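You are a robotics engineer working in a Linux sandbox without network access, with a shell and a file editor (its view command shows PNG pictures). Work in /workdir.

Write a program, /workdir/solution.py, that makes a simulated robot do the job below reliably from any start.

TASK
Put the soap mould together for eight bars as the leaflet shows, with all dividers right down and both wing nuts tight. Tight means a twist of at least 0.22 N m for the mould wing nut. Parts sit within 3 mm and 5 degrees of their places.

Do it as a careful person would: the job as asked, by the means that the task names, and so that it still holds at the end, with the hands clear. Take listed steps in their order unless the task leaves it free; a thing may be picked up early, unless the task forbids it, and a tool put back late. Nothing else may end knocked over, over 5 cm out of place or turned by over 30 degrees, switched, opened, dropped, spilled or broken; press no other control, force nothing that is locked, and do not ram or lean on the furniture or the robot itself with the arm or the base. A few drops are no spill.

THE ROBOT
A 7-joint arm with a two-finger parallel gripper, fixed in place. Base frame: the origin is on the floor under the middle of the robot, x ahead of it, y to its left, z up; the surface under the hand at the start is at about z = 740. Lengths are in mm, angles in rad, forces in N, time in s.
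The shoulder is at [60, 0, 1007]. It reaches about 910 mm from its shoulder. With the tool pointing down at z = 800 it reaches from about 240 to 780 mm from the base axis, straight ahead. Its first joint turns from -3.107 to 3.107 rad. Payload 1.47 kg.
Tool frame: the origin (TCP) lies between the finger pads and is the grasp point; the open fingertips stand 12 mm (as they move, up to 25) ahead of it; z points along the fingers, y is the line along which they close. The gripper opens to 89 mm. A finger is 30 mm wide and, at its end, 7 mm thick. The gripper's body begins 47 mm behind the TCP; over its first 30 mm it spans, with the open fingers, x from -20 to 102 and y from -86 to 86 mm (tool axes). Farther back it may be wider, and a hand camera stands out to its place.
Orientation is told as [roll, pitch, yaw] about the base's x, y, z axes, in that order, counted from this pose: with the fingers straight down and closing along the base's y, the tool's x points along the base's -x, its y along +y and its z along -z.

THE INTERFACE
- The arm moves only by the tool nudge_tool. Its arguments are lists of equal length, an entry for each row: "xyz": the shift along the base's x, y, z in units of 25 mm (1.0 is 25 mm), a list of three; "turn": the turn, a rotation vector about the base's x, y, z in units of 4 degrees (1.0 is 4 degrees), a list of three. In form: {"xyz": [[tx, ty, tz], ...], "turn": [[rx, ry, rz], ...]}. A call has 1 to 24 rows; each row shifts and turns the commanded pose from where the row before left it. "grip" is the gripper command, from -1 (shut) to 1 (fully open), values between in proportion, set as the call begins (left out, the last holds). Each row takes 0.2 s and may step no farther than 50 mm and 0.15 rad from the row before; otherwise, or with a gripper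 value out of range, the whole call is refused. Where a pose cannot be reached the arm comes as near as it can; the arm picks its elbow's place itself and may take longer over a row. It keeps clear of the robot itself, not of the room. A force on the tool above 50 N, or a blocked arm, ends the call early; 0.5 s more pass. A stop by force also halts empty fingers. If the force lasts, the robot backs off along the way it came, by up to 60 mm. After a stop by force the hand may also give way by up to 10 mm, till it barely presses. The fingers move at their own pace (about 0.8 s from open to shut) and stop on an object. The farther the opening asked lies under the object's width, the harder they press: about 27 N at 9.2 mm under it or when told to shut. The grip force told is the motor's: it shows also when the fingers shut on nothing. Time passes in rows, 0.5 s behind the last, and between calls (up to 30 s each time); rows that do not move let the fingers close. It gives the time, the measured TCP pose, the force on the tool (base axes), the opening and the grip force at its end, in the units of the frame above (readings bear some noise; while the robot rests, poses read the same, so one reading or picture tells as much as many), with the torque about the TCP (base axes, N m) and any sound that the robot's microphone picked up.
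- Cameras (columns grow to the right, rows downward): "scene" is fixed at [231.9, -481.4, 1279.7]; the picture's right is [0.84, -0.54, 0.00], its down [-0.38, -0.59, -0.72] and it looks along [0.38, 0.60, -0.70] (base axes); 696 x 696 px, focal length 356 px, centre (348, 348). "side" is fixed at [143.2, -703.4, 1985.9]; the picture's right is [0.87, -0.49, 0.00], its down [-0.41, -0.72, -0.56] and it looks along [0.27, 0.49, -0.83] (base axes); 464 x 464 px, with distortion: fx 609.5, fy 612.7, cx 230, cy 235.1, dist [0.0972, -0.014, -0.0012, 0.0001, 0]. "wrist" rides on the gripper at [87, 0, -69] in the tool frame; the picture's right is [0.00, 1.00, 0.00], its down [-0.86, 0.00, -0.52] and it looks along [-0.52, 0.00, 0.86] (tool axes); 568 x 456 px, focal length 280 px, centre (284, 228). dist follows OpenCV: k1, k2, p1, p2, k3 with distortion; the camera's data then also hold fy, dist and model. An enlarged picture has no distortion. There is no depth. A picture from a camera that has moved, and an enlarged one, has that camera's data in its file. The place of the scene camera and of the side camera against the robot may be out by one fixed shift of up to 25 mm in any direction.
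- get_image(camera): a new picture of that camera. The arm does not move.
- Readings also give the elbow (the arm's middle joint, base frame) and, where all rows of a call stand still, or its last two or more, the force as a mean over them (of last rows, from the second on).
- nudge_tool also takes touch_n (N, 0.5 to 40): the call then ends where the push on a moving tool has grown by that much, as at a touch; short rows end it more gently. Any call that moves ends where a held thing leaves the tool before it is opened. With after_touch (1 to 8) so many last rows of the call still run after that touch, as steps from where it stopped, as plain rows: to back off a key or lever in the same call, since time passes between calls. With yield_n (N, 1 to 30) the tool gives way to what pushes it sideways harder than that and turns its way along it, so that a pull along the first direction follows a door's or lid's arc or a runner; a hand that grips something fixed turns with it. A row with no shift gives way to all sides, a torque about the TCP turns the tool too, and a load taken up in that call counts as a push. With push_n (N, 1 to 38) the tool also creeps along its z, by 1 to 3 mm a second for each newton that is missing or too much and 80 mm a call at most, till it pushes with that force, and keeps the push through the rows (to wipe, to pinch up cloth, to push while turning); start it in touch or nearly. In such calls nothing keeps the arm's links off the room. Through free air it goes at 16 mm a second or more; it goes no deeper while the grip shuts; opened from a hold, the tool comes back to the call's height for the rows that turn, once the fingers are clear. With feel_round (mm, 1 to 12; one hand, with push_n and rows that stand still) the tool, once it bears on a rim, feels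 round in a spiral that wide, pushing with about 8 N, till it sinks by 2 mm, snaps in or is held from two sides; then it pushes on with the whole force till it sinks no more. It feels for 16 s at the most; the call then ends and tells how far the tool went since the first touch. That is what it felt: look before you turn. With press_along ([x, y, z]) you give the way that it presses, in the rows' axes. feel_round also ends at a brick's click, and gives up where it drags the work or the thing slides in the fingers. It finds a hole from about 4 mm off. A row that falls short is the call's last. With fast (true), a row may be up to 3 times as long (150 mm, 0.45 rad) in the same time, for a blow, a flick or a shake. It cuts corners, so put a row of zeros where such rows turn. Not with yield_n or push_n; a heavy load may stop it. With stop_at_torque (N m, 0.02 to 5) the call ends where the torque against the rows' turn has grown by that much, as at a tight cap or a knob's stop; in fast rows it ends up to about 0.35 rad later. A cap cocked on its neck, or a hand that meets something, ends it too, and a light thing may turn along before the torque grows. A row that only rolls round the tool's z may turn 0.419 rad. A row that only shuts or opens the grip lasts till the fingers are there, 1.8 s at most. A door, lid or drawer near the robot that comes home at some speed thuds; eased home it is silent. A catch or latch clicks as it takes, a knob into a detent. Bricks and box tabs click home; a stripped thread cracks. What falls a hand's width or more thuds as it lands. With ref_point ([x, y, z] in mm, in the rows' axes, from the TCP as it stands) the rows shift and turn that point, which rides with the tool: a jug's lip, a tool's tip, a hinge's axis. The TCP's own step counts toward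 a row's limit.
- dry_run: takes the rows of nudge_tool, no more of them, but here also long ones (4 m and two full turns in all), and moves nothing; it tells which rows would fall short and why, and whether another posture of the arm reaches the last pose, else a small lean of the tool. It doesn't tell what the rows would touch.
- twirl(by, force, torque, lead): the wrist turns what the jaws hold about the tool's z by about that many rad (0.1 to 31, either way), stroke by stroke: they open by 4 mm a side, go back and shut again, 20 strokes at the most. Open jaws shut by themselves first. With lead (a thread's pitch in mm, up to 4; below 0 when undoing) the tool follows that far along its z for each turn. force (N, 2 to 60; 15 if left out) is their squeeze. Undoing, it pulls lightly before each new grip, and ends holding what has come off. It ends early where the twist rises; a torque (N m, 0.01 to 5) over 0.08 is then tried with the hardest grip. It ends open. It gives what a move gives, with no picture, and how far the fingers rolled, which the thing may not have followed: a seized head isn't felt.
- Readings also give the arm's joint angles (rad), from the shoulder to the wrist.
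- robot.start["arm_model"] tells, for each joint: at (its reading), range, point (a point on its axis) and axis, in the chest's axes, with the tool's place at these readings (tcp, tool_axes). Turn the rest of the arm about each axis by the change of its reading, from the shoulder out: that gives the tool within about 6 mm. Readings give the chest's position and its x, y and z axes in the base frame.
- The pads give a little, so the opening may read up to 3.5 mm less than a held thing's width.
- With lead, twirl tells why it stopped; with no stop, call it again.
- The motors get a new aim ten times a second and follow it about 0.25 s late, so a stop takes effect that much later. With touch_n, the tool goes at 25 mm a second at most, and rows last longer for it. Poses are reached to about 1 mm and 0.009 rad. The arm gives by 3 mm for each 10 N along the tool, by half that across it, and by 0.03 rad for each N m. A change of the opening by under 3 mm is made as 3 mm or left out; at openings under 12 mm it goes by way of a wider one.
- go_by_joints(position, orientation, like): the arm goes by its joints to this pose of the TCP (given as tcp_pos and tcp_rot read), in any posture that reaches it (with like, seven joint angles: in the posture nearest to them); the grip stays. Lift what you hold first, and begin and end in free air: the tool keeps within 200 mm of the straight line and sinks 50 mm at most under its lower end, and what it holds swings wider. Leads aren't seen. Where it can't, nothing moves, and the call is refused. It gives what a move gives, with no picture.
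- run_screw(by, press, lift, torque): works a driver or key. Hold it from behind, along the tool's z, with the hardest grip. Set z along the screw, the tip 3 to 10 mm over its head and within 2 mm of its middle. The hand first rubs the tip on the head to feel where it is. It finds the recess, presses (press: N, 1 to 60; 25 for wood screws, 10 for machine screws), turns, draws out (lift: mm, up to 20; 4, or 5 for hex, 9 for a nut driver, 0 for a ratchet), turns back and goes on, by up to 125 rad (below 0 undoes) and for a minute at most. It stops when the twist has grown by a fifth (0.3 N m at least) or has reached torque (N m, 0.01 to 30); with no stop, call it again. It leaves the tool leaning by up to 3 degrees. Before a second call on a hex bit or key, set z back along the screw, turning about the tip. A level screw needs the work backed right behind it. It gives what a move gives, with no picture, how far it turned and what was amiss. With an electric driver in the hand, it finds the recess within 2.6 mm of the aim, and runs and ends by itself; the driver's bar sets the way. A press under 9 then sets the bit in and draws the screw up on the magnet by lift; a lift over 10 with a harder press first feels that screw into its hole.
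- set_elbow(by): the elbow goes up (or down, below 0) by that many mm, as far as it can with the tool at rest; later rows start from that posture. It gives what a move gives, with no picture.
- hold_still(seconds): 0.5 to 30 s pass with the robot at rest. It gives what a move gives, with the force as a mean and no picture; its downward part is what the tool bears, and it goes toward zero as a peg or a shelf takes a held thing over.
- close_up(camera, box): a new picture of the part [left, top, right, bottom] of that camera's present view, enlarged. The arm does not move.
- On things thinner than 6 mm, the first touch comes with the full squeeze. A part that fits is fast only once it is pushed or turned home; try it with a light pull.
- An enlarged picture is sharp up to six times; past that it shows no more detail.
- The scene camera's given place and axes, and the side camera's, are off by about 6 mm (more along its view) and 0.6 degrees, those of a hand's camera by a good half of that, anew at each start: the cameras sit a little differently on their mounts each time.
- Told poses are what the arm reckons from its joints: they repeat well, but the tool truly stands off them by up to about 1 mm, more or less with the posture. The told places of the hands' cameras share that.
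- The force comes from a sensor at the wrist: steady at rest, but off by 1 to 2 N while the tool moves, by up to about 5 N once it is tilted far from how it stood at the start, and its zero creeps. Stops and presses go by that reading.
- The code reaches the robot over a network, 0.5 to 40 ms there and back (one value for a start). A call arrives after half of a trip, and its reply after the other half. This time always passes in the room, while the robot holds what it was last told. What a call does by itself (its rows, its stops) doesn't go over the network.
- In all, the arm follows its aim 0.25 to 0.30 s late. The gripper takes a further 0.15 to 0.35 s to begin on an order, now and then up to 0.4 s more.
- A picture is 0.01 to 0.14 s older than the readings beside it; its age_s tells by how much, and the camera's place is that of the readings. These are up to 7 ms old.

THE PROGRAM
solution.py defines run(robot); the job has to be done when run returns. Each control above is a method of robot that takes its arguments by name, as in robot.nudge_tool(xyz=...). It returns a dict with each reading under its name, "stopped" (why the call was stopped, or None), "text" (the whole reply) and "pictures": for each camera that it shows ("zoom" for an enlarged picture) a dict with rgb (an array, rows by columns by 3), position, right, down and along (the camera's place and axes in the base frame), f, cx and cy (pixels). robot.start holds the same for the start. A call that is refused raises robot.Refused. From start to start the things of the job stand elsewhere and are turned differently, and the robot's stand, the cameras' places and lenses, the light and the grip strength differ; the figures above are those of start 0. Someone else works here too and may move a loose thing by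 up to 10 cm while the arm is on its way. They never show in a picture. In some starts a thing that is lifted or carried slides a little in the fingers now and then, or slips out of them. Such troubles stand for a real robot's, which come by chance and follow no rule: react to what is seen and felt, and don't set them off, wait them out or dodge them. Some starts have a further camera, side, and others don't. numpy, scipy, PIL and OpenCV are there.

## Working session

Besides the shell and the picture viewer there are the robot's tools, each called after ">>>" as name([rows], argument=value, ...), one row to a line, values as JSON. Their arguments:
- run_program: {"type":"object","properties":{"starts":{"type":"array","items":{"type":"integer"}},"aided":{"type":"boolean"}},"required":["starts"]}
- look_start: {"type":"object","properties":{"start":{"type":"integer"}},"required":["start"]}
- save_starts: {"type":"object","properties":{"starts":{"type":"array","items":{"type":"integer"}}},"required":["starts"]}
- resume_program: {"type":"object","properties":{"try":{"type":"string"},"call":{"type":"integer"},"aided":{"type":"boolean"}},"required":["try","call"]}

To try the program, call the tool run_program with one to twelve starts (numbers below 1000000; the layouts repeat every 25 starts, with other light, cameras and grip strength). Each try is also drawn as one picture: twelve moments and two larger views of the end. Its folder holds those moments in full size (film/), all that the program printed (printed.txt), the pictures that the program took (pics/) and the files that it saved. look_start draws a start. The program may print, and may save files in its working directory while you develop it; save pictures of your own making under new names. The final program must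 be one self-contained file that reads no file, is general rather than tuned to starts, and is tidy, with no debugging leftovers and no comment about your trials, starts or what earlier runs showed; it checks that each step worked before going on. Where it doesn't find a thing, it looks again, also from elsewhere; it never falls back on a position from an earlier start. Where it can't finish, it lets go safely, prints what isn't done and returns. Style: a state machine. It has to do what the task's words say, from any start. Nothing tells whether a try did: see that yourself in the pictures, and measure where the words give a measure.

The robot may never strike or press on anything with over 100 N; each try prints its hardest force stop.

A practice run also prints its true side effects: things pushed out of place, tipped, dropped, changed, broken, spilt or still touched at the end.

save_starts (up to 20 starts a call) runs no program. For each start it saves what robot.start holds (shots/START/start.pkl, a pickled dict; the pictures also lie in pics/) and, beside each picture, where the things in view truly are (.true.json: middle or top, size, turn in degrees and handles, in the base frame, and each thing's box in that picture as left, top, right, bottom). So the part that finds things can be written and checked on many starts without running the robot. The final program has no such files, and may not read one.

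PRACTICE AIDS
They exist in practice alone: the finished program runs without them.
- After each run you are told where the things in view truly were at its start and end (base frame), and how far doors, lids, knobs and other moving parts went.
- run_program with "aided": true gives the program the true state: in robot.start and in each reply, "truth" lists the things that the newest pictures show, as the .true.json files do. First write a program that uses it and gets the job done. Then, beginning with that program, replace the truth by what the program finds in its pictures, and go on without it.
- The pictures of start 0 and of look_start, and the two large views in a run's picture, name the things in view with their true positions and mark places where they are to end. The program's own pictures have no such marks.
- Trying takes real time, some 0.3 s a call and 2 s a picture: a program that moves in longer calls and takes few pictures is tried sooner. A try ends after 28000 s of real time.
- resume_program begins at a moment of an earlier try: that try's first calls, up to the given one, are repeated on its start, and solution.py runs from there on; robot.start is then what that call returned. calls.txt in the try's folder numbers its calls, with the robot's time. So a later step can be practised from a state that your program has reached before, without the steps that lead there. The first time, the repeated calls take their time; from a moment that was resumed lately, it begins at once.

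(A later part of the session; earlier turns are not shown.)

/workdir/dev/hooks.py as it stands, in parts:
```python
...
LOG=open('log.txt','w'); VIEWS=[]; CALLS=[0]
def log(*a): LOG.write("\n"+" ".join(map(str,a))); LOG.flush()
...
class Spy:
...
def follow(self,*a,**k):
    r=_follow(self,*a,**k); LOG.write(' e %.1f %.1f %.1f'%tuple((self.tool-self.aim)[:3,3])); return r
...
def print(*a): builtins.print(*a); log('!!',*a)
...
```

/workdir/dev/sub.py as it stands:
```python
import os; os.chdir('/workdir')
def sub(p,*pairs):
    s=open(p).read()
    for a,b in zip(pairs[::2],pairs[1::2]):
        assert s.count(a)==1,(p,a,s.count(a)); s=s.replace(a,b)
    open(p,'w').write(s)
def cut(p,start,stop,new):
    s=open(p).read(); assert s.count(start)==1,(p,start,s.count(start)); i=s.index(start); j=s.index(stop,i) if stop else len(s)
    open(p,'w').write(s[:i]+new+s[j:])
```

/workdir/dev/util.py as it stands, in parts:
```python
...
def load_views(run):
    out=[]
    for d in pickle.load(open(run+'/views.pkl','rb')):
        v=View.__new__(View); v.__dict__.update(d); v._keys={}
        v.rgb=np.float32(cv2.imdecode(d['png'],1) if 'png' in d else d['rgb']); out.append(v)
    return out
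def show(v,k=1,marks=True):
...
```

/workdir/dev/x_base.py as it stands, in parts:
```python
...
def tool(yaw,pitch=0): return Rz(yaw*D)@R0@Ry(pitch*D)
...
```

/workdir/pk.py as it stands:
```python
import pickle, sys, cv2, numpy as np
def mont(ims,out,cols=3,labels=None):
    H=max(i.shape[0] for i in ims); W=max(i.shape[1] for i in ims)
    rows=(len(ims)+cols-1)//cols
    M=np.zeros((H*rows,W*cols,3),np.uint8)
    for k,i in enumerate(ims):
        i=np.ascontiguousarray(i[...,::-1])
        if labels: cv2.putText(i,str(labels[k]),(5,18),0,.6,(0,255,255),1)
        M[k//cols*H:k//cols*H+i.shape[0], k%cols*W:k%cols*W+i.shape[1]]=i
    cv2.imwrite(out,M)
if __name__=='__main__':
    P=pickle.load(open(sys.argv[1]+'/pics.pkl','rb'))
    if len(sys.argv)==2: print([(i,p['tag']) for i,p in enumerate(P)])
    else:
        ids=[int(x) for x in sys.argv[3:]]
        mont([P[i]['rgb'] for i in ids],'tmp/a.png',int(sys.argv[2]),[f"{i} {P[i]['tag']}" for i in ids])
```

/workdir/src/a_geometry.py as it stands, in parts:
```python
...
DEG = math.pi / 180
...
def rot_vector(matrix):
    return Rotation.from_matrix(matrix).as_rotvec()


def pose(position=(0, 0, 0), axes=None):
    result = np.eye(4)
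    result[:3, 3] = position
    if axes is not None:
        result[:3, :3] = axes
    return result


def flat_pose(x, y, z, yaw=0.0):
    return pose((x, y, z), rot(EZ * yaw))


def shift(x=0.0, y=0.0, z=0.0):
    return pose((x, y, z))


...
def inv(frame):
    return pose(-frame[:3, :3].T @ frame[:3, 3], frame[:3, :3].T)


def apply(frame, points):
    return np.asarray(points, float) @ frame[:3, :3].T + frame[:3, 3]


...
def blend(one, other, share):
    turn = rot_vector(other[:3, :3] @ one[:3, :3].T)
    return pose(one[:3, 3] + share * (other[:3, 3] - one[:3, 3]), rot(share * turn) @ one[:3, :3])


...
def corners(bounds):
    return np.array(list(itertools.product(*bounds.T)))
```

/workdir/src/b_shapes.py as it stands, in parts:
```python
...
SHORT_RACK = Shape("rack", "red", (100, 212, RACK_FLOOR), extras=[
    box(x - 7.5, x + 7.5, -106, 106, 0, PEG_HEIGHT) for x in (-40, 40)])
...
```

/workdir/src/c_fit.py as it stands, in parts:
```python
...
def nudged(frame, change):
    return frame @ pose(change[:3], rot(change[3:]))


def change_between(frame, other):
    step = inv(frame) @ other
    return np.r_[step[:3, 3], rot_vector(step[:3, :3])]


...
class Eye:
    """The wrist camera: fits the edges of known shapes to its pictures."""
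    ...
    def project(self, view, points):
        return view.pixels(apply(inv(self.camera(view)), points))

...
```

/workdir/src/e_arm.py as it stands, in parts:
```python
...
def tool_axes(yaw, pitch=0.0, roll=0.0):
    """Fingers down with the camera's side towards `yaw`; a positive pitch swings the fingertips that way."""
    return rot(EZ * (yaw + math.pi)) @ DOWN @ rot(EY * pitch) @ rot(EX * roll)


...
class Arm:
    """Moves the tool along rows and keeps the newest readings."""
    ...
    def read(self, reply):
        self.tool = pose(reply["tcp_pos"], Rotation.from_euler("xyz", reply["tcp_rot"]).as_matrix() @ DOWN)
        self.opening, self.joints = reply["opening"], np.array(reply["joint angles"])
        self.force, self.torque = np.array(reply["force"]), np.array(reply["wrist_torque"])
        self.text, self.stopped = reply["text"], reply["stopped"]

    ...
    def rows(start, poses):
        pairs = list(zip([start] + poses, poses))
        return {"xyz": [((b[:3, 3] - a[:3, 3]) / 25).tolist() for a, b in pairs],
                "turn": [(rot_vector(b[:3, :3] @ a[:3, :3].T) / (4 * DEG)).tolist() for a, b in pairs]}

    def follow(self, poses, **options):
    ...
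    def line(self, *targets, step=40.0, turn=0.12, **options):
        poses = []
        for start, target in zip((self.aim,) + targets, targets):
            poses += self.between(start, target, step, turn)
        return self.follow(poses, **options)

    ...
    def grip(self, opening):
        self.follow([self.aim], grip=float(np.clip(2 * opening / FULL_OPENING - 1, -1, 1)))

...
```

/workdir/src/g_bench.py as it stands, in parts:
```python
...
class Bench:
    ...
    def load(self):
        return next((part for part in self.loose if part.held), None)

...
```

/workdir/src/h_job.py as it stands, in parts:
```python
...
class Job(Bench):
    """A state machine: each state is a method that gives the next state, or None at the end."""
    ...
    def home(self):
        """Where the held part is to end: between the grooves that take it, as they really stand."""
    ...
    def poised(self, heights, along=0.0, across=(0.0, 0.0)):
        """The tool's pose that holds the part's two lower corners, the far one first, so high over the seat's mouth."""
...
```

```bash
cd /workdir && cat dev/x11.py; ls runs/022_start8/*.pkl | head -20; for s in 0 1; do echo "start $s"; W=170 ./lg runs/022_start$s | awk '/== approach.*SE/{c++} c==1' | sed -n '/== enter/,/== choose/p' | grep -v "n1 p\|n2 p" | head -32; done
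```

```text
RESUME='/workdir/runs/022_start8/ck_106_carry.pkl'
_f2=Arm.follow; ON=[0]
def f2(self,*a,**k):
    r=_f2(self,*a,**k)
    if ON[0]:
        v=self.look(); J=ON[0]; out=[]
        for s in J.seats[:2]:
            b=Body(SIDE,s.part.frame); J.eye.quiet=1
            m=J.eye.fit([v],{b:slack(1,4,.3,.1,.05,1)},[x for x in J.things+[J.load] if x and x is not s.part],(5,3,1.5,.8))[b]; J.eye.quiet=0
            d=change_between(J.base.pose@s.pose,b.pose); out.append('%d/%d x%.1f y%.1f yaw%.2f'%(m.found,m.seen,d[0],d[1],d[5]/DEG))
        LOG.write(' v%d %s'%(v.n,' | '.join(out)))
        if J.load: LOG.write(' held %s'%(change_between(J.base.pose@J.plan.seat.pose,self.tool@J.load.pose)*[1,1,1,57.3,57.3,57.3])[[0,1,2,4,5]])
    return r
Arm.follow=f2
_t=Job.touch_off
def touch_off(self): ON[0]=self; return _t(self)
Job.touch_off=touch_off
Job.choose=lambda self:None
runs/022_start8/ck_106_carry.pkl
runs/022_start8/ck_147_choose.pkl
runs/022_start8/ck_156_carry.pkl
runs/022_start8/ck_172_recover.pkl
runs/022_start8/ck_190_choose.pkl
runs/022_start8/ck_199_carry.pkl
runs/022_start8/ck_216_recover.pkl
runs/022_start8/ck_235_choose.pkl
runs/022_start8/ck_244_carry.pkl
runs/022_start8/ck_262_recover.pkl
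runs/022_start8/ck_280_choose.pkl
runs/022_start8/ck_289_carry.pkl
runs/022_start8/ck_307_recover.pkl
runs/022_start8/ck_325_choose.pkl
runs/022_start8/ck_334_carry.pkl
runs/022_start8/ck_353_recover.pkl
runs/022_start8/ck_35_choose.pkl
runs/022_start8/ck_371_choose.pkl
runs/022_start8/ck_380_carry.pkl
runs/022_start8/ck_397_recover.pkl
start 0
== enter #145
 #147 n10 touch=2.5 stop_=0.14 p 419.0 76.8 858.5 F 0.5 0.2 -0.8 M -0.04 0.08 -0.02 o12.0 TOUCH10: e -0.9 -0.1 -0.3
 #150 n10 touch=2.5 stop_=0.14 p 419.5 76.8 858.5 F 0.1 0.4 -0.2 M -0.04 0.07 0.02 o12.0 TORQ10: e 0.0 0.0 0.0
 #153 n10 touch=2.5 stop_=0.14 p 419.3 77.1 858.7 F -0.1 0.4 -0.4 M -0.04 0.02 0.00 o12.0 e -0.0 -0.3 0.4
 #154 n7 touch=3 p 420.0 80.5 858.3 F -0.4 0.1 -0.1 M -0.03 0.03 0.03 o12.0 e -0.1 -0.7 -0.0
 #156 n10 touch=2.5 stop_=0.14 p 419.9 79.2 855.3 F -0.3 0.1 0.3 M -0.02 0.00 0.00 o12.0 TOUCH10: e 0.0 -0.2 0.1
 #159 n10 touch=2.5 stop_=0.14 p 421.1 80.8 858.3 F -0.8 0.3 -0.4 M -0.06 0.01 0.04 o12.0 TOUCH4: e 0.4 -0.2 0.1
 #162 n10 touch=2.5 stop_=0.14 p 419.6 79.3 855.2 F -0.4 0.4 -0.1 M -0.07 0.01 -0.01 o12.0 TOUCH10: e 0.2 -0.2 0.1
 #165 n10 touch=2.5 stop_=0.14 p 420.9 81.1 858.4 F -0.4 0.5 -0.6 M -0.09 -0.02 0.01 o12.0 TOUCH3: e 0.7 -0.0 0.1
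 #168 n10 touch=2.5 stop_=0.14 p 421.8 80.7 857.8 F 0.1 0.5 -0.6 M -0.09 0.02 -0.01 o12.0 TOUCH6: e 0.8 0.0 -0.1
 #170 n3 p 420.8 81.2 857.6 F 0.0 0.4 -0.9 M -0.08 0.02 -0.01 o12.0 e 1.4 -0.1 -0.7
 #171 n10 touch=2.5 stop_=0.14 p 420.2 79.3 854.3 F 0.1 0.4 -0.8 M -0.06 0.04 0.00 o12.0 e 1.2 -0.0 -0.4
== sink #171
 #172 n3 touch=6 p 419.4 77.2 853.9 F 0.0 0.7 -0.6 M -0.11 0.02 -0.01 o12.0 e 0.5 -0.1 -0.8
 #173 n18 touch=5 p 419.6 77.7 834.1 F 0.2 0.2 -0.9 M -0.03 0.05 -0.01 o12.0 TOUCH13: e 0.7 0.4 -0.0
 #176 n1 touch=6 p 419.4 77.0 836.4 F -0.1 0.5 -1.1 M -0.08 -0.02 -0.02 o12.0 e 0.5 -0.3 0.8
 #177 n8 touch=5 p 419.7 77.7 833.0 F 0.2 0.3 -1.1 M -0.05 0.03 -0.01 o12.0 TOUCH5: e 0.8 0.4 -0.0
 #180 n1 touch=6 p 419.9 78.1 834.3 F -0.4 0.4 -0.6 M -0.06 -0.02 -0.02 o12.0 e 0.8 0.0 -0.2
 #181 n7 touch=5 p 420.0 78.7 831.9 F -1.0 0.5 0.1 M -0.04 -0.07 0.01 o12.0 TOUCH4: e 0.9 0.6 -0.0
 #184 n2 touch=6 p 419.7 76.6 833.3 F -1.7 1.4 -0.6 M -0.07 0.05 -0.07 o12.0 e 0.9 0.1 -0.1
 #185 n7 touch=5 p 419.9 76.9 831.0 F -0.3 0.9 -0.8 M -0.10 0.05 -0.03 o12.0 TOUCH4: e 1.1 0.4 0.0
 #188 n2 touch=6 p 419.9 76.6 832.5 F -2.3 1.2 -0.6 M -0.09 0.07 -0.10 o12.0 e 0.3 -0.5 0.0
 #189 n6 touch=5 p 420.3 77.5 831.4 F -0.6 0.5 -0.8 M -0.05 0.07 -0.04 o12.0 TOUCH3: e 0.7 0.4 -0.0
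 #192 n2 touch=6 p 420.0 77.6 832.7 F 0.1 0.5 -0.8 M -0.07 0.03 -0.01 o12.0 e 1.7 0.2 -0.2
 #193 n7 touch=5 p 419.3 77.6 822.2 F -1.1 0.3 2.9 M 0.18 0.00 0.10 o12.0 e 1.0 0.2 1.5
 #195 n1 grip=-0.41 p 418.9 77.4 822.4 F 0.0 0.4 -0.3 M -0.06 0.02 0.00 o26.0 e 0.6 0.0 0.2
 #196 n6 p 419.1 77.0 877.9 F -0.1 0.6 -0.6 M -0.08 -0.01 -0.02 o26.0 e 0.8 -0.1 0.7
== press_home #196
 #198 n1 grip=-1.0 p 419.0 77.1 902.3 F 0.2 0.6 -0.4 M -0.08 0.05 -0.01 o0.0 e 0.7 -0.0 0.1
 #199 n8 touch=4 p 432.1 136.7 891.3 F 0.0 0.2 -0.1 M -0.02 0.01 -0.02 o0.0 e 0.6 0.0 0.4
 #200 n21 touch=6 p 432.0 136.2 881.7 F 0.1 0.3 0.0 M -0.06 0.02 -0.02 o0.0 TOUCH5: e 0.5 -0.5 0.1
 #201 n24 touch=6 p 432.6 136.2 882.0 F 0.1 0.5 -0.4 M -0.05 0.03 -0.01 o0.0 TOUCH4: e 1.1 -0.5 0.4
start 1
== enter #148
 #150 n10 touch=2.5 stop_=0.14 p 671.4 72.5 858.5 F 0.1 0.1 -0.3 M 0.05 -0.04 0.03 o11.9 TORQ10: e 0.0 0.0 0.0
 #153 n10 touch=2.5 stop_=0.14 p 671.5 72.2 858.0 F 0.5 0.1 0.1 M -0.02 -0.08 0.06 o11.9 e 0.4 0.3 0.6
 #154 n7 touch=3 p 673.4 68.6 857.5 F 1.5 1.1 -0.6 M 0.08 -0.11 0.16 o11.9 e 0.4 -0.0 0.1
 #156 n10 touch=2.5 stop_=0.14 p 673.3 70.1 854.5 F 0.0 0.3 0.1 M 0.06 -0.03 -0.01 o11.9 TOUCH10: e 0.9 0.1 -0.2
 #159 n10 touch=2.5 stop_=0.14 p 672.3 70.0 853.5 F 0.1 0.3 -0.4 M 0.01 -0.08 0.05 o11.9 e 0.5 -0.2 -0.2
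== sink #159
 #160 n3 touch=6 p 671.8 72.4 852.7 F 0.6 0.2 -0.9 M 0.07 -0.04 0.08 o11.9 e 0.8 0.4 -1.0
 #161 n18 touch=5 p 672.0 72.2 819.6 F 0.3 0.0 -0.4 M 0.02 -0.02 0.04 o11.9 e 1.0 0.2 -0.1
 #163 n1 grip=-0.41 p 671.9 71.9 818.6 F -0.1 -0.3 -0.2 M 0.04 0.00 0.01 o25.9 e 0.9 -0.1 -1.0
 #164 n6 p 672.0 71.4 874.7 F -0.4 -0.3 -0.2 M 0.04 -0.05 0.00 o25.9 e 0.5 0.1 0.1
== press_home #164
 #166 n1 grip=-1.0 p 671.9 72.0 899.3 F -0.5 -0.2 -0.1 M 0.03 -0.06 0.00 o0.0 e 0.4 0.7 -0.3
 #167 n8 touch=4 p 703.0 18.5 891.2 F -0.4 -0.3 -0.2 M 0.04 -0.05 0.00 o0.0 e 0.9 -1.0 0.0
 #168 n21 touch=6 p 703.1 19.8 835.1 F -0.7 -0.2 0.6 M 0.04 -0.05 0.00 o0.0 TOUCH21: e 1.0 0.3 -0.0
 #169 n4 touch=6 p 702.9 19.6 835.1 F -0.2 -0.2 0.6 M 0.06 -0.01 0.00 o0.0 TOUCH4: e 0.8 0.1 0.0
 #170 n6 p 702.4 19.3 890.9 F -0.1 -0.2 -0.1 M 0.01 0.00 0.00 o0.0 e 0.3 -0.2 -0.3
 #171 n10 touch=4 p 663.3 86.3 891.5 F -0.4 -0.4 0.0 M 0.05 -0.05 0.00 o0.0 e -0.1 -0.3 0.3
 #172 n21 touch=6 p 664.0 86.9 835.0 F -0.5 -0.2 0.5 M 0.02 -0.05 0.00 o0.0 TOUCH21: e 0.6 0.3 0.0
 #173 n4 touch=6 p 663.8 86.5 835.0 F -0.2 -0.2 0.0 M 0.04 -0.03 0.00 o0.0 TOUCH4: e 0.4 -0.1 0.0
 #174 n6 p 663.4 86.6 891.6 F -0.4 -0.3 -0.2 M 0.04 -0.04 -0.01 o0.0 e -0.0 0.0 0.4
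 fit v[20] B 65/65 e51 d[0.02 -0.78 -0.18 0 0.01 -0.24]
 fit v[20] B 64/64 e51 d[-0.13 0.25 -0.26 0 0.01 0.11]; LS 24/155 e0 d[0.02 0.38 -0.03 0 0 -0.07]; LS 66/68 e22 d[-0.35 0.12 -0.03 0 0 -0.03]; SE 82/94 e0 d[0 0 0 0 0 -0.
== choose #175
```

```bash
cd /workdir && cp -r src src_bak3 && cat dev/x11.py > dev/x12.py && cat >> dev/x12.py <<'E'
def corners_(J):
    T=inv(J.home())@J.arm.tool@J.load.pose; far=-math.copysign(1,inv(J.load.pose)[0,3]); L,_,H=J.load.shape.size
    return ' far %s near %s'%tuple((apply(T,(s*far*L/2,0,-H))-(s*far*L/2,0,0)).round(1) for s in (1,-1))
def enter(self):
    arm=self.arm; back=-1.8
    for far in (0.4,0.7,1.0,1.3,1.8,2.5,-0.4,-0.7,-1.0,-1.3,-1.8,-2.5,0.9,-0.9,1.1,-1.1):
        log('FAR',far)
        a,b=self.poised((2.5,2.5),back,(far,far)),self.poised((-3,2.5),back,(far,far))
        J=ON[0]; ON[0]=0; arm.line(a,step=2,turn=0.01); ON[0]=J
        ok=arm.follow([blend(a,b,s) for s in np.linspace(.1,1,10)],touch_n=2.5,stop_at_torque=0.14); LOG.write(corners_(self))
        arm.line(a); LOG.write(corners_(self))
    return None
Job.enter=enter
E
sed -i 's/^        if J.load: LOG.write.*$//' dev/x12.py; ./mk dev/x12.py
```

```text
(no output)
```

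>>> resume_program(try="022_start8", call=106)

```text
start 8: the program ran to its end; ended at 262 s after 97 calls; force stops 0; side effects: mould end0 is still touched; picture: runs/024_start8/film.png
truly, at the start (base frame, mm): soap mould base middle [484.0, 200.0, 786.0], turned -167.0 degrees; long mould side middle [402.0, 368.0, 768.0], turned -175.0 degrees; long mould side middle [585.0, 532.0, 774.0], turned 90.0 degrees; short mould end middle [535.0, 13.0, 771.0], turned -180.0 degrees; short mould end middle [535.0, -163.0, 771.0], turned 0.0 degrees; long divider middle [535.0, 532.0, 771.0], turned -90.0 degrees; cross divider middle [535.0, -31.0, 771.0], turned 0.0 degrees; cross divider middle [535.0, -75.0, 771.0], turned 0.0 degrees; cross divider middle [535.0, -119.0, 771.0], turned 0.0 degrees; teal clamp bar middle [740.0, 408.0, 750.0], turned 56.0 degrees; teal clamp bar middle [664.0, -96.0, 750.0], turned 73.0 degrees; mould wing nut middle [319.0, -240.0, 748.0], turned -46.0 degrees; mould wing nut middle [731.0, -261.0, 748.0], turned -88.0 degrees
truly, at the end (base frame, mm): soap mould base middle [485.0, 200.0, 786.0], turned -167.0 degrees; long mould side middle [470.0, 266.0, 783.0], turned -167.0 degrees; long mould side middle [500.0, 135.0, 783.0], turned 13.0 degrees; short mould end middle [380.0, 174.0, 839.0], turned -77.0 degrees; short mould end middle [535.0, -163.0, 771.0], turned 0.0 degrees; long divider middle [535.0, 532.0, 771.0], turned -90.0 degrees; cross divider middle [535.0, -31.0, 771.0], turned 0.0 degrees; cross divider middle [535.0, -75.0, 771.0], turned 0.0 degrees; cross divider middle [535.0, -119.0, 771.0], turned 0.0 degrees; teal clamp bar middle [740.0, 408.0, 750.0], turned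 56.0 degrees; teal clamp bar middle [664.0, -96.0, 750.0], turned 73.0 degrees; mould wing nut middle [319.0, -240.0, 748.0], turned -46.0 degrees; mould wing nut middle [731.0, -261.0, 748.0], turned -88.0 degrees
```

```bash
cd /workdir && W=260 ./lg runs/024_start8 | sed -n '/== enter/,$p' | grep -v " n[123] p [^v]*$" | sed -e 's/touch=2.5 stop_=0.14//' -e 's/ o12.0//' -e 's/ p [0-9. ]* F/ F/' | head -52
```

```text
== enter #123
FAR 0.4
 #125 n10  F -0.5 -0.1 0.1 M 0.03 0.08 0.07 TOUCH10: e 0.6 0.5 0.4 v8 82/84 x-0.7 y0.4 yaw-0.01 | 106/107 x0.5 y-0.1 yaw0.09 far [1.3 0.6 -2.1] near [1.2 1.3 2.7]
 #127 n1 F 0.1 0.0 -0.8 M -0.01 0.01 0.00 e 1.1 -0.4 0.5 v9 91/93 x-0.6 y0.5 yaw-0.01 | 108/108 x0.3 y0.1 yaw0.03 far [2.2 1.5 3.4] near [2.2 1.7 2.8]
FAR 0.7
 #130 n10  F -0.2 -0.3 0.0 M 0.02 0.07 0.04 TOUCH10: e 0.7 0.5 0.4 v10 87/87 x-0.6 y0.1 yaw-0.07 | 108/108 x0.2 y0.6 yaw0.03 far [1.5 1.1 -1.6] near [1.5 1.5 2.9]
 #132 n1 F 0.4 0.0 -0.6 M -0.03 0.06 -0.01 e 1.4 -0.8 -0.1 v11 91/91 x-0.6 y0.5 yaw-0.03 | 105/106 x0.4 y0.2 yaw0.04 far [3.1 2.4 2.] near [3.1 1.7 2.5]
FAR 1.0
 #135 n10  F -0.1 -0.2 -0.1 M -0.02 0.08 0.04 TORQ9: e 0.0 0.0 0.0 v12 89/90 x-0.9 y0.2 yaw-0.01 | 106/107 x0.7 y0.4 yaw0.04 far [1.9 2.7 -0.5] near [1.9 2.5 3.4]
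 #137 n1 F 0.3 -0.1 -0.8 M 0.01 0.07 -0.01 e -0.1 0.4 -0.0 v13 92/92 x-0.2 y0.6 yaw-0.11 | 100/107 x-0.6 y1.1 yaw0.24 far [1.4 1.4 2.4] near [1.4 1. 2.5]
FAR 1.3
 #140 n10  F 0.1 0.0 -0.4 M -0.01 0.07 0.02 TORQ9: e 0.0 0.0 0.0 v14 88/88 x-0.5 y0.2 yaw-0.07 | 107/107 x0.2 y0.4 yaw0.03 far [1.6 1.5 -1.2] near [1.5 1.7 2.5]
 #142 n1 F 0.3 -0.2 -0.8 M -0.01 0.04 0.00 e 0.3 -0.6 0.4 v15 92/94 x-0.3 y0.7 yaw-0.07 | 107/107 x-0.2 y0.3 yaw0.02 far [2.4 1.6 2.8] near [2.4 1.8 2.9]
FAR 1.8
 #145 n10  F 0.4 -0.1 -0.3 M -0.02 0.05 0.00 e 0.4 -0.1 -0.2 v16 87/89 x-0.6 y-2.0 yaw-0.05 | 103/106 x0.3 y0.5 yaw0.14 far [2.2 2.1 -3.5] near [2.1 2.2 2.5]
 #147 n1 F 0.5 0.2 -0.7 M -0.02 0.05 0.01 e 1.3 0.5 0.3 v17 90/94 x-1.3 y0.3 yaw-0.03 | 107/107 x1.1 y0.0 yaw-0.20 far [1.8 3.2 2.4] near [1.8 3.4 3.]
FAR 2.5
 #150 n10  F 0.3 -0.1 -0.4 M -0.02 0.04 0.00 e 1.2 -0.3 -0.2 v18 82/90 x-0.7 y-1.5 yaw-0.09 | 107/107 x0.6 y0.2 yaw0.14 far [2.7 3.4 -3.7] near [2.6 3.6 2.6]
 #152 n1 F 0.1 0.0 -0.5 M -0.02 0.02 0.00 e 1.7 1.0 0.3 v19 88/94 x-0.5 y0.4 yaw-0.05 | 110/111 x0.3 y0.3 yaw0.10 far [1.2 4.4 2.9] near [1.2 4.6 2.7]
FAR -0.4
 #155 n10  F 0.1 0.3 -0.4 M -0.06 0.03 0.00 TOUCH10: e 1.4 0.1 -0.3 v20 85/88 x-0.6 y0.3 yaw-0.05 | 106/107 x0.3 y0.5 yaw0.05 far [2.3 0.6 -2.1] near [2.2 1.1 2.4]
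 #157 n1 F 0.4 0.1 -0.6 M -0.04 0.05 0.00 e 2.0 0.5 0.2 v21 91/91 x-0.6 y0.3 yaw-0.13 | 105/106 x0.3 y0.4 yaw-0.07 far [2.2 2. 1.9] near [2.2 1.3 3.1]
FAR -0.7
 #160 n10  F 0.1 0.1 -0.6 M -0.03 0.05 0.01 TORQ10: e 0.0 0.0 0.0 v22 88/88 x-0.6 y0.4 yaw-0.09 | 107/107 x0.4 y0.2 yaw-0.00 far [2.6 0.3 -2.6] near [2.4 1.2 3.4]
 #162 n1 F 0.2 0.1 -0.7 M -0.03 0.02 0.00 e 0.2 0.2 -0.4 v23 86/88 x-0.8 y0.3 yaw-0.06 | 106/107 x0.4 y0.4 yaw0.10 far [1.5 -0.2 2.3] near [1.5 -0.3 1.9]
FAR -1.0
 #165 n10  F 0.3 0.0 -0.6 M -0.02 0.05 0.00 e 0.8 -0.3 -0.3 v24 84/86 x-0.8 y0.3 yaw-0.05 | 104/106 x0.6 y0.3 yaw0.06 far [2.1 -0.3 -2.8] near [2. -0.4 2.]
 #167 n1 F 0.5 0.2 -0.9 M -0.06 0.07 0.00 e 0.9 0.8 -0.0 v25 86/88 x-0.4 y0.1 yaw-0.02 | 106/107 x0.2 y0.7 yaw0.14 far [1.3 -0.1 2.4] near [1.3 0 2.5]
FAR -1.3
 #170 n10  F 0.3 0.0 -0.5 M -0.02 0.05 0.00 e 1.6 0.1 0.0 v26 86/87 x-0.9 y0.6 yaw-0.13 | 106/107 x0.6 y-0.1 yaw0.05 far [1.9 0.4 -2.5] near [1.8 0.3 2.3]
 #172 n1 F 0.4 0.1 -0.4 M -0.02 0.05 -0.01 e 1.1 0.1 0.5 v27 85/88 x-1.0 y0.3 yaw-0.11 | 107/107 x0.6 y0.2 yaw-0.12 far [1.7 0.1 3.4] near [1.7 0 2.8]
FAR -1.8
 #175 n10  F 0.3 0.0 -0.4 M -0.02 0.04 -0.01 e 1.9 0.2 0.2 v28 82/86 x-0.7 y0.4 yaw-0.04 | 107/107 x0.6 y-0.0 yaw0.02 far [2.1 -0.1 -2.7] near [2. 0.1 2.7]
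 #177 n1 F 0.5 0.2 -0.6 M -0.05 0.08 0.00 e 1.8 0.1 0.2 v29 87/89 x-0.8 y0.5 yaw-0.11 | 105/107 x0.2 y0.3 yaw0.04 far [2. -0.3 2.7] near [2. -0.1 2.6]
FAR -2.5
 #180 n10  F 0.3 0.3 -0.6 M -0.07 0.05 -0.01 e 2.4 -0.3 -0.1 v30 86/86 x-1.0 y0.5 yaw-0.09 | 103/106 x0.7 y-0.1 yaw-0.01 far [2.4 -0.5 -2.6] near [2.3 -0.3 2.2]
 #182 n1 F 0.4 0.1 -0.9 M -0.03 0.05 -0.01 e 2.9 0.8 0.1 v31 88/88 x-0.8 y0.1 yaw-0.10 | 106/107 x0.5 y0.5 yaw0.08 far [1.4 0.4 3.1] near [1.4 0.6 2.3]
FAR 0.9
 #185 n10  F 0.2 0.1 -0.2 M 0.00 0.08 0.01 TOUCH9: e 2.9 0.6 -0.1 v32 81/89 x-0.7 y0.6 yaw-0.07 | 106/107 x0.7 y-0.2 yaw0.06 far [2.1 3.5 -0.4] near [2.1 3.7 2.6]
 #187 n1 F 0.7 0.1 -0.6 M -0.05 0.11 -0.01 e 3.0 -0.2 -0.3 v33 84/92 x-1.0 y0.5 yaw-0.08 | 106/106 x0.8 y0.1 yaw-0.05 far [3.3 3.3 0.9] near [3.3 3.5 2.8]
FAR -0.9
 #190 n10  F -0.6 -0.1 0.2 M 0.03 0.14 0.09 TOUCH9: e 2.5 0.4 -0.1 v34 89/89 x-0.8 y0.6 yaw-0.10 | 106/107 x0.7 y0.1 yaw0.03 far [3. 1.4 -1.7] near [2.9 1.5 3.2]
 #192 n1 F 0.1 0.1 -0.5 M -0.04 0.01 0.00 e 3.4 0.2 -1.1 v35 89/91 x-0.5 y0.5 yaw-0.04 | 107/107 x0.3 y0.2 yaw0.05 far [3.6 2.2 -0.9] near [3.5 2.3 2.5]
FAR 1.1
 #195 n10  F 0.3 0.2 -0.5 M -0.07 0.03 -0.01 e 3.3 1.1 -0.6 v36 85/89 x-0.6 y-1.4 yaw-0.15 | 109/109 x0.6 y-0.2 yaw0.08 far [3. 4.1 -6.] near [2.7 4.3 3.3]
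 #197 n1 F 0.4 0.2 -0.6 M -0.05 0.06 -0.01 e 2.9 0.3 -0.5 v37 86/91 x-0.3 y0.4 yaw-0.10 | 110/110 x0.2 y0.2 yaw0.07 far [3.7 3.3 -0.8] near [3.7 3.8 3.4]
FAR -1.1
 #200 n10  F 0.1 0.2 -0.4 M -0.05 0.07 0.01 TORQ5: e 0.0 0.0 0.0 v38 89/89 x-0.5 y0.4 yaw-0.16 | 107/107 x0.1 y0.3 yaw0.04 far [2.7 0.8 -2.2] near [2.6 1.3 3.]
 #202 n1 F 0.3 0.1 -0.6 M -0.04 0.04 -0.01 e 0.4 0.3 -0.2 v39 85/89 x-0.6 y0.3 yaw0.00 | 107/107 x0.3 y0.3 yaw0.14 far [1.8 -1. 1.9] near [1.8 -0.2 2.4]
a long side [-0.61 0.30 0.06 | 0.09 -0.01 -0.03]
a long side [0.32 0.36 0.02 | -0.07 -0.00 -0.03]
cpu 4.221297689
```

```bash
cd /workdir && cat > dev/x13.py <<'E'
def run(robot):
    arm=Arm(robot); P=builtins.print
    def rows(v,n,t=(0,0,0),**k):
        r=robot.nudge_tool(xyz=[list(np.array(v)/25)]*n,turn=[list(np.array(t)/4)]*n,**k); return r
    def pos(r): return np.r_[r['tcp_pos'],np.array(r['tcp_rot'])/DEG]
    r=rows((0,0,-10),5); p0=pos(r); P(r['text'][:700])
    for name,v,t,k in (('x.02',(.02,.2,0),(0,0,0),{}),('x.045',(.045,.2,0),(0,0,0),{}),('x.045touch',(.045,.2,0),(0,0,0),dict(touch_n=2.5)),('x.045torq',(.045,.2,0),(.2,0,0),dict(stop_at_torque=.14)),
                   ('x.045both',(.045,.2,0),(.2,0,0),dict(stop_at_torque=.14,touch_n=2.5)),('x.08',(.08,.2,0),(0,0,0),{}),('x.16',(.16,.2,0),(0,0,0),{}),('all small',(.045,.045,0),(0,0,0),{}),('turn',(0,.2,0),(0,.01,0.02),{})):
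        for i in range(5):
            rows(v,20,t,**k); r=rows(-20*np.array(v),1,-20*np.array(t))
        P(name,'total',100*np.array(v),'drift',pos(r)-p0); p0=pos(r)
E
./mk dev/x13.py
```

```text
(no output)
```

>>> run_program(starts=[0])

```text
start 0: the program ran to its end; ended at 243 s after 91 calls; force stops 0; side effects: none; picture: runs/025_start0/film.png
truly, at the start (base frame, mm): soap mould base middle [529.0, 79.0, 786.0], turned -11.0 degrees; long mould side middle [409.0, 455.0, 772.0], turned -46.0 degrees; long mould side middle [627.0, 248.0, 768.0], turned 178.0 degrees; short mould end middle [535.0, -137.0, 771.0], turned -180.0 degrees; short mould end middle [535.0, -313.0, 771.0], turned 0.0 degrees; long divider middle [535.0, 382.0, 771.0], turned -90.0 degrees; cross divider middle [535.0, -181.0, 771.0], turned 0.0 degrees; cross divider middle [535.0, -225.0, 771.0], turned 0.0 degrees; cross divider middle [535.0, -269.0, 771.0], turned 0.0 degrees; teal clamp bar middle [742.0, 292.0, 750.0], turned -3.0 degrees; teal clamp bar middle [740.0, -289.0, 750.0], turned 76.0 degrees; mould wing nut middle [533.0, -462.0, 748.0], turned 54.0 degrees; mould wing nut middle [550.0, -377.0, 748.0], turned -15.0 degrees
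truly, at the end (base frame, mm): soap mould base middle [529.0, 79.0, 786.0], turned -11.0 degrees; long mould side middle [409.0, 455.0, 772.0], turned -46.0 degrees; long mould side middle [627.0, 248.0, 768.0], turned 178.0 degrees; short mould end middle [535.0, -137.0, 771.0], turned -180.0 degrees; short mould end middle [535.0, -313.0, 771.0], turned 0.0 degrees; long divider middle [535.0, 382.0, 771.0], turned -90.0 degrees; cross divider middle [535.0, -181.0, 771.0], turned 0.0 degrees; cross divider middle [535.0, -225.0, 771.0], turned 0.0 degrees; cross divider middle [535.0, -269.0, 771.0], turned 0.0 degrees; teal clamp bar middle [742.0, 292.0, 750.0], turned -3.0 degrees; teal clamp bar middle [740.0, -289.0, 750.0], turned 76.0 degrees; mould wing nut middle [533.0, -462.0, 748.0], turned 54.0 degrees; mould wing nut middle [550.0, -377.0, 748.0], turned -15.0 degrees
t: 1.6
tcp_pos: [447.2, 119.5, 935.9]
tcp_rot: [-0.002, 0.002, 0.002]
force: [-0.1, -0.4, 0.5]
wrist_torque: [0.06, -0.01, 0.0]
opening: 88.8
gripper_force: 0.1
joint angles: [1.693, -0.634, -1.225, 2.283, -0.644, 1.189, -2.325]
elbow: [128.2, -152.0, 1253.9]
joints allow a turn about the tool's z of: [5.76, -1.047]
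chest position: [-0.1, -0.1, 1007.0]
chest axes: [[1.0, 0.0, 0.0], [0.0, 1.0, 0.0], [0.0, 0.0, 1.0]]
x.02 total [ 2. 20.  0.] drift [-2.1   0.9   0.2   0.11 -0.11  0.  ]
x.045 total [ 4.5 20.   0. ] drift [-4.7  -1.    0.1  -0.11  0.   -0.11]
x.045touch total [ 4.5 20.   0. ] drift [-4.2   0.3  -0.2   0.    0.    0.11]
x.045torq total [ 4.5 20.   0. ] drift [-4.3   0.1   0.   -0.06 -0.11 -0.11]
x.045both total [ 4.5 20.   0. ] drift [-4.7  -0.3  -0.1   0.23  0.23 -0.11]
x.08 total [ 8. 20.  0.] drift [1.9  0.7  0.2  0.11 0.   0.11]
x.16 total [16. 20.  0.] drift [ 3.9 -0.2 -0.1  0.   0.   0. ]
all small total [4.5 4.5 0. ] drift [-5.1 -5.1  0.1  0.   0.   0. ]
turn total [ 0. 20.  0.] drift [ 0.6   0.7  -0.4   0.06  0.    0.  ]
```

```bash
cd /workdir && W=170 ./lg runs/022_start3 | grep -n "nut\|==\|!!" | sed -n '/study_nut/,$p' | cut -c1-130 | head -60; python3 - <<'E'
import json,glob
T={}
for f in glob.glob('/workdir/shots/3/pics/*.true.json'):
    j=json.load(open(f)); j=j if isinstance(j,list) else j.get('things',j)
    for t in j: T[(t['name'],tuple(t.get('centre',t.get('top'))))]=t
for t in T.values(): print(t['name'],t.get('centre'),t.get('yaw'),t.get('size'))
E
```

```text
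522:== study_nut #395
528: nut search [52] 0.98 [599.46 -386.47 747.79 | 89.55 17.78 -17.83] 
532: nut fit [52, 53] 0.30 [593.98 -387.27 746.65 | 47.19 40.26 -12.97] 
533: nut search [52, 53] 0.32 [598.30 -389.49 744.89 | 38.10 -8.12 -9.62] 
534:!! Setback: a wing nut is not where it was
535:== search #405
549:== choose #420
550:== study_nut #420
554: nut search [58] 0.95 [598.02 -305.49 747.77 | 88.34 19.87 -168.48] 
555:!! Setback: a wing nut cannot be taken as it seems to lie
556:== search #424
570:== choose #439
571:== study_nut #439
575: nut search [63] 0.98 [555.75 -458.34 748.13 | 92.13 17.22 -57.69] 
579: nut fit [63, 64] 0.94 [556.32 -458.31 748.06 | 91.72 18.15 -58.12] 
580:== take_nut #447
590: nut fit [65] 0.95 [-22.14 0.23 18.99 | -89.67 -18.05 -90.48] held
591:== put_nut_down #457
594: nut fit [66] 0.96 [-22.23 0.16 19.15 | -89.17 -18.27 -90.45] held
599:== study_nut #464
604: nut search [67] 0.88 [459.76 -459.40 740.61 | -0.53 -4.46 110.89] 
607: nut fit [67, 68] 0.82 [460.67 -459.63 740.35 | -1.47 -2.08 110.68] 
608: nut search [67, 68] 0.82 [460.68 -459.64 740.32 | -1.58 -1.79 110.63] 
609:== take_nut #472
621: nut fit [69] 0.88 [-1.25 0.16 26.58 | 178.26 -0.38 -178.70] held
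622:== carry_nut #484
629: nut fit [71] 0.91 [-1.58 0.31 26.88 | 178.15 -0.33 -177.67] held
641:== start_nut #501
645:== screw #504
701:== tighten #559
725:== choose #582
726:== study_nut #582
730: nut search [72] 0.95 [598.34 -304.98 747.77 | 87.95 19.91 -168.46] 
731:!! Setback: a wing nut cannot be taken as it seems to lie
732:== search #586
744:== choose #599
745:== study_nut #599
749: nut search [77] 0.95 [598.27 -305.25 747.77 | 88.07 19.80 -168.29] 
750:!! Setback: a wing nut cannot be taken as it seems to lie
751:== search #603
765:== choose #618
766:== study_nut #618
770: nut search [82] 0.95 [598.07 -305.24 747.77 | 87.86 19.70 -168.41] 
771:!! Setback: a wing nut cannot be taken as it seems to lie
772:== search #622
786:== choose #637
787:== study_nut #637
791: nut search [87] 0.95 [598.01 -305.20 747.77 | 87.98 19.75 -168.59] 
792:!! Setback: a wing nut cannot be taken as it seems to lie
793:== search #641
809:== choose #658
810:== study_nut #658
815: nut search [92] 0.95 [598.24 -305.29 747.78 | 88.07 18.50 -168.22] 
816:!! Setback: a wing nut cannot be taken as it seems to lie
817:== search #663
834:== choose #681
835:== study_nut #681
840: nut search [97] 0.95 [598.32 -305.10 747.78 | 88.09 18.55 -168.14] 
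841:!! Setback: a wing nut cannot be taken as it seems to lie
842:== search #686
soap mould base [518.0, 84.0, 786.0] 178.0 [292.0, 184.0, 93.0]
long mould side [437.0, 350.0, 768.0] -97.0 [268.0, 14.0, 56.0]
long mould side [635.0, 432.0, 774.0] 90.0 [268.0, 14.0, 56.0]
short mould end [585.0, -87.0, 771.0] -180.0 [129.0, 12.0, 50.0]
short mould end [585.0, -263.0, 771.0] 0.0 [129.0, 12.0, 50.0]
long divider [585.0, 432.0, 771.0] -90.0 [210.0, 4.0, 50.0]
cross divider [585.0, -131.0, 771.0] 0.0 [129.0, 4.0, 50.0]
cross divider [585.0, -175.0, 771.0] 0.0 [129.0, 4.0, 50.0]
cross divider [585.0, -219.0, 771.0] 0.0 [129.0, 4.0, 50.0]
teal clamp bar [783.0, 211.0, 750.0] -17.0 [172.0, 24.0, 20.0]
teal clamp bar [758.0, -153.0, 750.0] 70.0 [172.0, 24.0, 20.0]
mould wing nut [597.0, -394.0, 748.0] -18.0 [34.0, 16.0, 19.0]
mould wing nut [597.0, -295.0, 747.0] -167.0 [34.0, 16.0, 19.0]
```

```bash
cd /workdir && cat > dev/t24.py <<'E'
exec(open('dev/util.py').read())
V=load_views('runs/022_start3')
v=V[72]; eye=Eye.__new__(Eye); eye.mount=v.mount
im=show(v,1)
R=flat_pose(585,-175,746,0)
for solid in SHORT_RACK.hull:
    c=eye.project(v,apply(R,corners(solid)))
    for i in range(8):
        for j in range(i):
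            if bin(i^j).count('1')==1: cv2.line(im,tuple(np.int32(c[i])),tuple(np.int32(c[j])),(0,255,0))
mont([im,show(V[73],1.3,False)],'tmp/a.png',2,['a','b'])
E
python3 dev/t24.py
```

```text
(no output)
```

View /workdir/tmp/a.png

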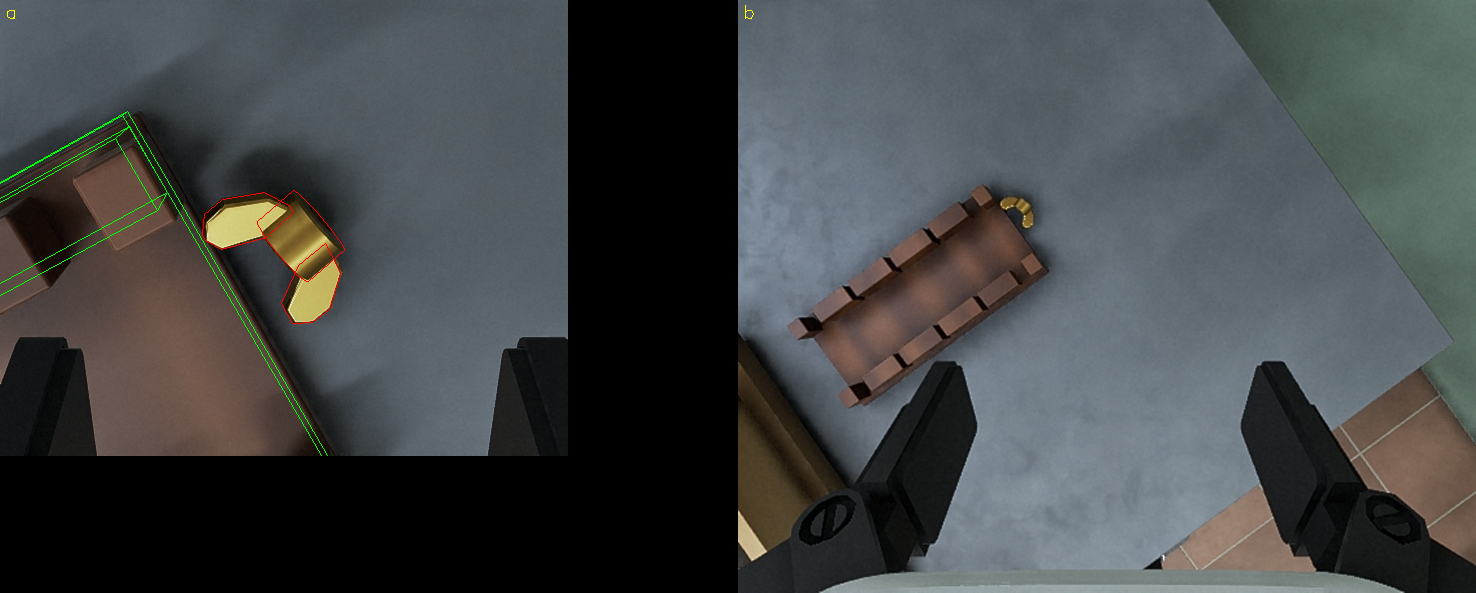

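```bash
cd /workdir && cat > dev/x14.py <<'E'
def run(robot):
    P=builtins.print; arm=Arm(Spy(robot))
    arm.grip(0)
    T=pose((430,-120,900),tool_axes(0))
    arm.line(T)
    def e(): return change_between(arm.aim,arm.tool)*[1,1,1,57.3,57.3,57.3]
    rng=np.random.default_rng(0)
    for i in range(8):
        arm.line(nudged(T,rng.normal(size=6)*[20,20,10,.1,.1,.1]),step=3); P('free',e())
    T=pose((430,-120,740+24),tool_axes(0))
    for i in range(10):
        arm.line(shift(z=8)@T,step=5); a=e()
        k=[dict(touch_n=2.5),dict(touch_n=6)][i%2]
        arm.line(shift((i%3)*1.5,0,-6)@T,step=(.6,2.5)[i//5],**k); b=e(); s=arm.stopped; z=arm.tool[2,3]; f=arm.force[2]
        arm.line(shift(z=8)@T,step=5); P(k,a[:3],b[:3],z,f,e()[:3])
        if i<2: P(s)
    arm.line(shift(z=100)@T)
E
python3 - <<'E'
exec(open('/workdir/dev/sub.py').read())
sub('/workdir/src/e_arm.py','''        pairs = list(zip([start] + poses, poses))
        return {"xyz": [((b[:3, 3] - a[:3, 3]) / 25).tolist() for a, b in pairs],
                "turn": [(rot_vector(b[:3, :3] @ a[:3, :3].T) / (4 * DEG)).tolist() for a, b in pairs]}
''','''        """The steps from pose to pose. The robot rounds each shift to 0.1 mm, so the poses are put on that grid."""
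        frames = np.array([start] + poses)
        turns = rot_vector(frames[1:, :3, :3] @ np.swapaxes(frames[:-1, :3, :3], 1, 2))
        return {"xyz": (np.diff(frames[:, :3, 3].round(1), axis=0) / 25).tolist(), "turn": (turns / (4 * DEG)).tolist()}
''')
E
./mk dev/x14.py
```

```text
(no output)
```

>>> run_program(starts=[0])

```text
start 0: the program crashed; ended at 4 s after 2 calls; force stops 0; side effects: none; picture: runs/026_start0/film.png
truly, at the start (base frame, mm): soap mould base middle [529.0, 79.0, 786.0], turned -11.0 degrees; long mould side middle [409.0, 455.0, 772.0], turned -46.0 degrees; long mould side middle [627.0, 248.0, 768.0], turned 178.0 degrees; short mould end middle [535.0, -137.0, 771.0], turned -180.0 degrees; short mould end middle [535.0, -313.0, 771.0], turned 0.0 degrees; long divider middle [535.0, 382.0, 771.0], turned -90.0 degrees; cross divider middle [535.0, -181.0, 771.0], turned 0.0 degrees; cross divider middle [535.0, -225.0, 771.0], turned 0.0 degrees; cross divider middle [535.0, -269.0, 771.0], turned 0.0 degrees; teal clamp bar middle [742.0, 292.0, 750.0], turned -3.0 degrees; teal clamp bar middle [740.0, -289.0, 750.0], turned 76.0 degrees; mould wing nut middle [533.0, -462.0, 748.0], turned 54.0 degrees; mould wing nut middle [550.0, -377.0, 748.0], turned -15.0 degrees
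truly, at the end (base frame, mm): soap mould base middle [529.0, 79.0, 786.0], turned -11.0 degrees; long mould side middle [409.0, 455.0, 772.0], turned -46.0 degrees; long mould side middle [627.0, 248.0, 768.0], turned 178.0 degrees; short mould end middle [535.0, -137.0, 771.0], turned -180.0 degrees; short mould end middle [535.0, -313.0, 771.0], turned 0.0 degrees; cross divider middle [535.0, -181.0, 771.0], turned 0.0 degrees; cross divider middle [535.0, -225.0, 771.0], turned 0.0 degrees; cross divider middle [535.0, -269.0, 771.0], turned 0.0 degrees; teal clamp bar middle [742.0, 292.0, 750.0], turned -3.0 degrees; teal clamp bar middle [740.0, -289.0, 750.0], turned 76.0 degrees; mould wing nut middle [533.0, -462.0, 748.0], turned 54.0 degrees; mould wing nut middle [550.0, -377.0, 748.0], turned -15.0 degrees
Traceback (most recent call last):
  File "solution.py", line 2316, in run
    arm.line(T)
    ~~~~~~~~^^^
  File "solution.py", line 921, in line
    return self.follow(poses, **options)
           ~~~~~~~~~~~^^^^^^^^^^^^^^^^^^
  File "solution.py", line 2233, in follow
    r=_follow(self,*a,**k); LOG.write(' e %.1f %.1f %.1f'%tuple((self.tool-self.aim)[:3,3])); return r
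  File "solution.py", line 899, in follow
    raise Trouble("the arm falls short of a pose")
<run_path>.Trouble: the arm falls short of a pose
```

```bash
cd /workdir && sed -i 's/    arm.grip(0)$/    arm.unwind(0); arm.grip(0)/; s/430,-120/400,-120/g' dev/x14.py && ./mk dev/x14.py
```

```text
(no output)
```

>>> run_program(starts=[0])

```text
start 0: the program ran to its end; ended at 85 s after 45 calls; force stops 0; side effects: none; picture: runs/027_start0/film.png
truly, at the start (base frame, mm): soap mould base middle [529.0, 79.0, 786.0], turned -11.0 degrees; long mould side middle [409.0, 455.0, 772.0], turned -46.0 degrees; long mould side middle [627.0, 248.0, 768.0], turned 178.0 degrees; short mould end middle [535.0, -137.0, 771.0], turned -180.0 degrees; short mould end middle [535.0, -313.0, 771.0], turned 0.0 degrees; long divider middle [535.0, 382.0, 771.0], turned -90.0 degrees; cross divider middle [535.0, -181.0, 771.0], turned 0.0 degrees; cross divider middle [535.0, -225.0, 771.0], turned 0.0 degrees; cross divider middle [535.0, -269.0, 771.0], turned 0.0 degrees; teal clamp bar middle [742.0, 292.0, 750.0], turned -3.0 degrees; teal clamp bar middle [740.0, -289.0, 750.0], turned 76.0 degrees; mould wing nut middle [533.0, -462.0, 748.0], turned 54.0 degrees; mould wing nut middle [550.0, -377.0, 748.0], turned -15.0 degrees
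truly, at the end (base frame, mm): soap mould base middle [529.0, 79.0, 786.0], turned -11.0 degrees; long mould side middle [409.0, 455.0, 772.0], turned -46.0 degrees; long mould side middle [627.0, 248.0, 768.0], turned 178.0 degrees; short mould end middle [535.0, -137.0, 771.0], turned -180.0 degrees; short mould end middle [535.0, -313.0, 771.0], turned 0.0 degrees; cross divider middle [535.0, -181.0, 771.0], turned 0.0 degrees; cross divider middle [535.0, -225.0, 771.0], turned 0.0 degrees; cross divider middle [535.0, -269.0, 771.0], turned 0.0 degrees; teal clamp bar middle [742.0, 292.0, 750.0], turned -3.0 degrees; teal clamp bar middle [740.0, -289.0, 750.0], turned 76.0 degrees; mould wing nut middle [533.0, -462.0, 748.0], turned 54.0 degrees; mould wing nut middle [550.0, -377.0, 748.0], turned -15.0 degrees
free [-0.03  0.14 -0.3  -0.03 -0.02 -0.08]
free [ 0.11 -0.52 -0.24  0.1   0.18 -0.12]
free [-0.02  0.   -0.34 -0.04 -0.13 -0.12]
free [ 0.18 -0.02  0.28  0.01 -0.2  -0.09]
free [-0.26 -0.11  0.34  0.22 -0.03  0.14]
free [-0.22 -0.09  0.29 -0.14 -0.27 -0.24]
free [-0.24 -0.33  0.34  0.   -0.09  0.09]
free [-0.34 -0.06  0.   -0.07 -0.11 -0.26]
{'touch_n': 2.5} [-0.2  0.2 -0.5] [-0.1   0.3   0.01] 764.2 0.5 [-0.6  0.2  0.2]
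stopped in row 15: the force on the tool changed by as much as was asked; the commanded pose now lies on the row's line, as far along as the tool got
{'touch_n': 6} [-0.5  0.2  0.3] [ 0.15 -0.4  -0.  ] 764.1 0.8 [ 0.   0.4 -0.5]
stopped in row 18: the force on the tool changed by as much as was asked; the commanded pose now lies on the row's line, as far along as the tool got
{'touch_n': 2.5} [ 0.1  0.3 -0.5] [ 0.09  0.4  -0.03] 764.5 0.4 [ 0.3 -0.1  0.5]
{'touch_n': 6} [ 0.5 -0.3  0.5] [ 0.3 -0.3  0. ] 764.5 0.9 [ 0.1 -0.5  0.4]
{'touch_n': 2.5} [ 0.2 -0.5  0.5] [ 0.36  0.1  -0.05] 764.2 0.6 [-0.1 -0.5  0.5]
{'touch_n': 6} [ 0.2 -0.4  0.4] [ 0.25 -0.5   0.  ] 764.3 0.4 [ 0.2  0.2 -0.6]
{'touch_n': 2.5} [ 0.4  0.1 -0.5] [0.5  0.   0.02] 764.4 0.7 [ 0.2 -0.1  0.8]
{'touch_n': 6} [ 0.4  0.  -0.3] [ 0.86  0.3  -0.12] 764.3 0.5 [ 0.7 -0.3  0.2]
{'touch_n': 2.5} [ 0.8 -0.3  0.4] [ 0.25  0.3  -0.1 ] 764.4 0.7 [ 0.7 -0.5  0.1]
{'touch_n': 6} [ 0.7 -0.5  0.2] [ 1.   -0.5   0.03] 764.5 0.5 [ 0.6 -0.4  0.6]
```

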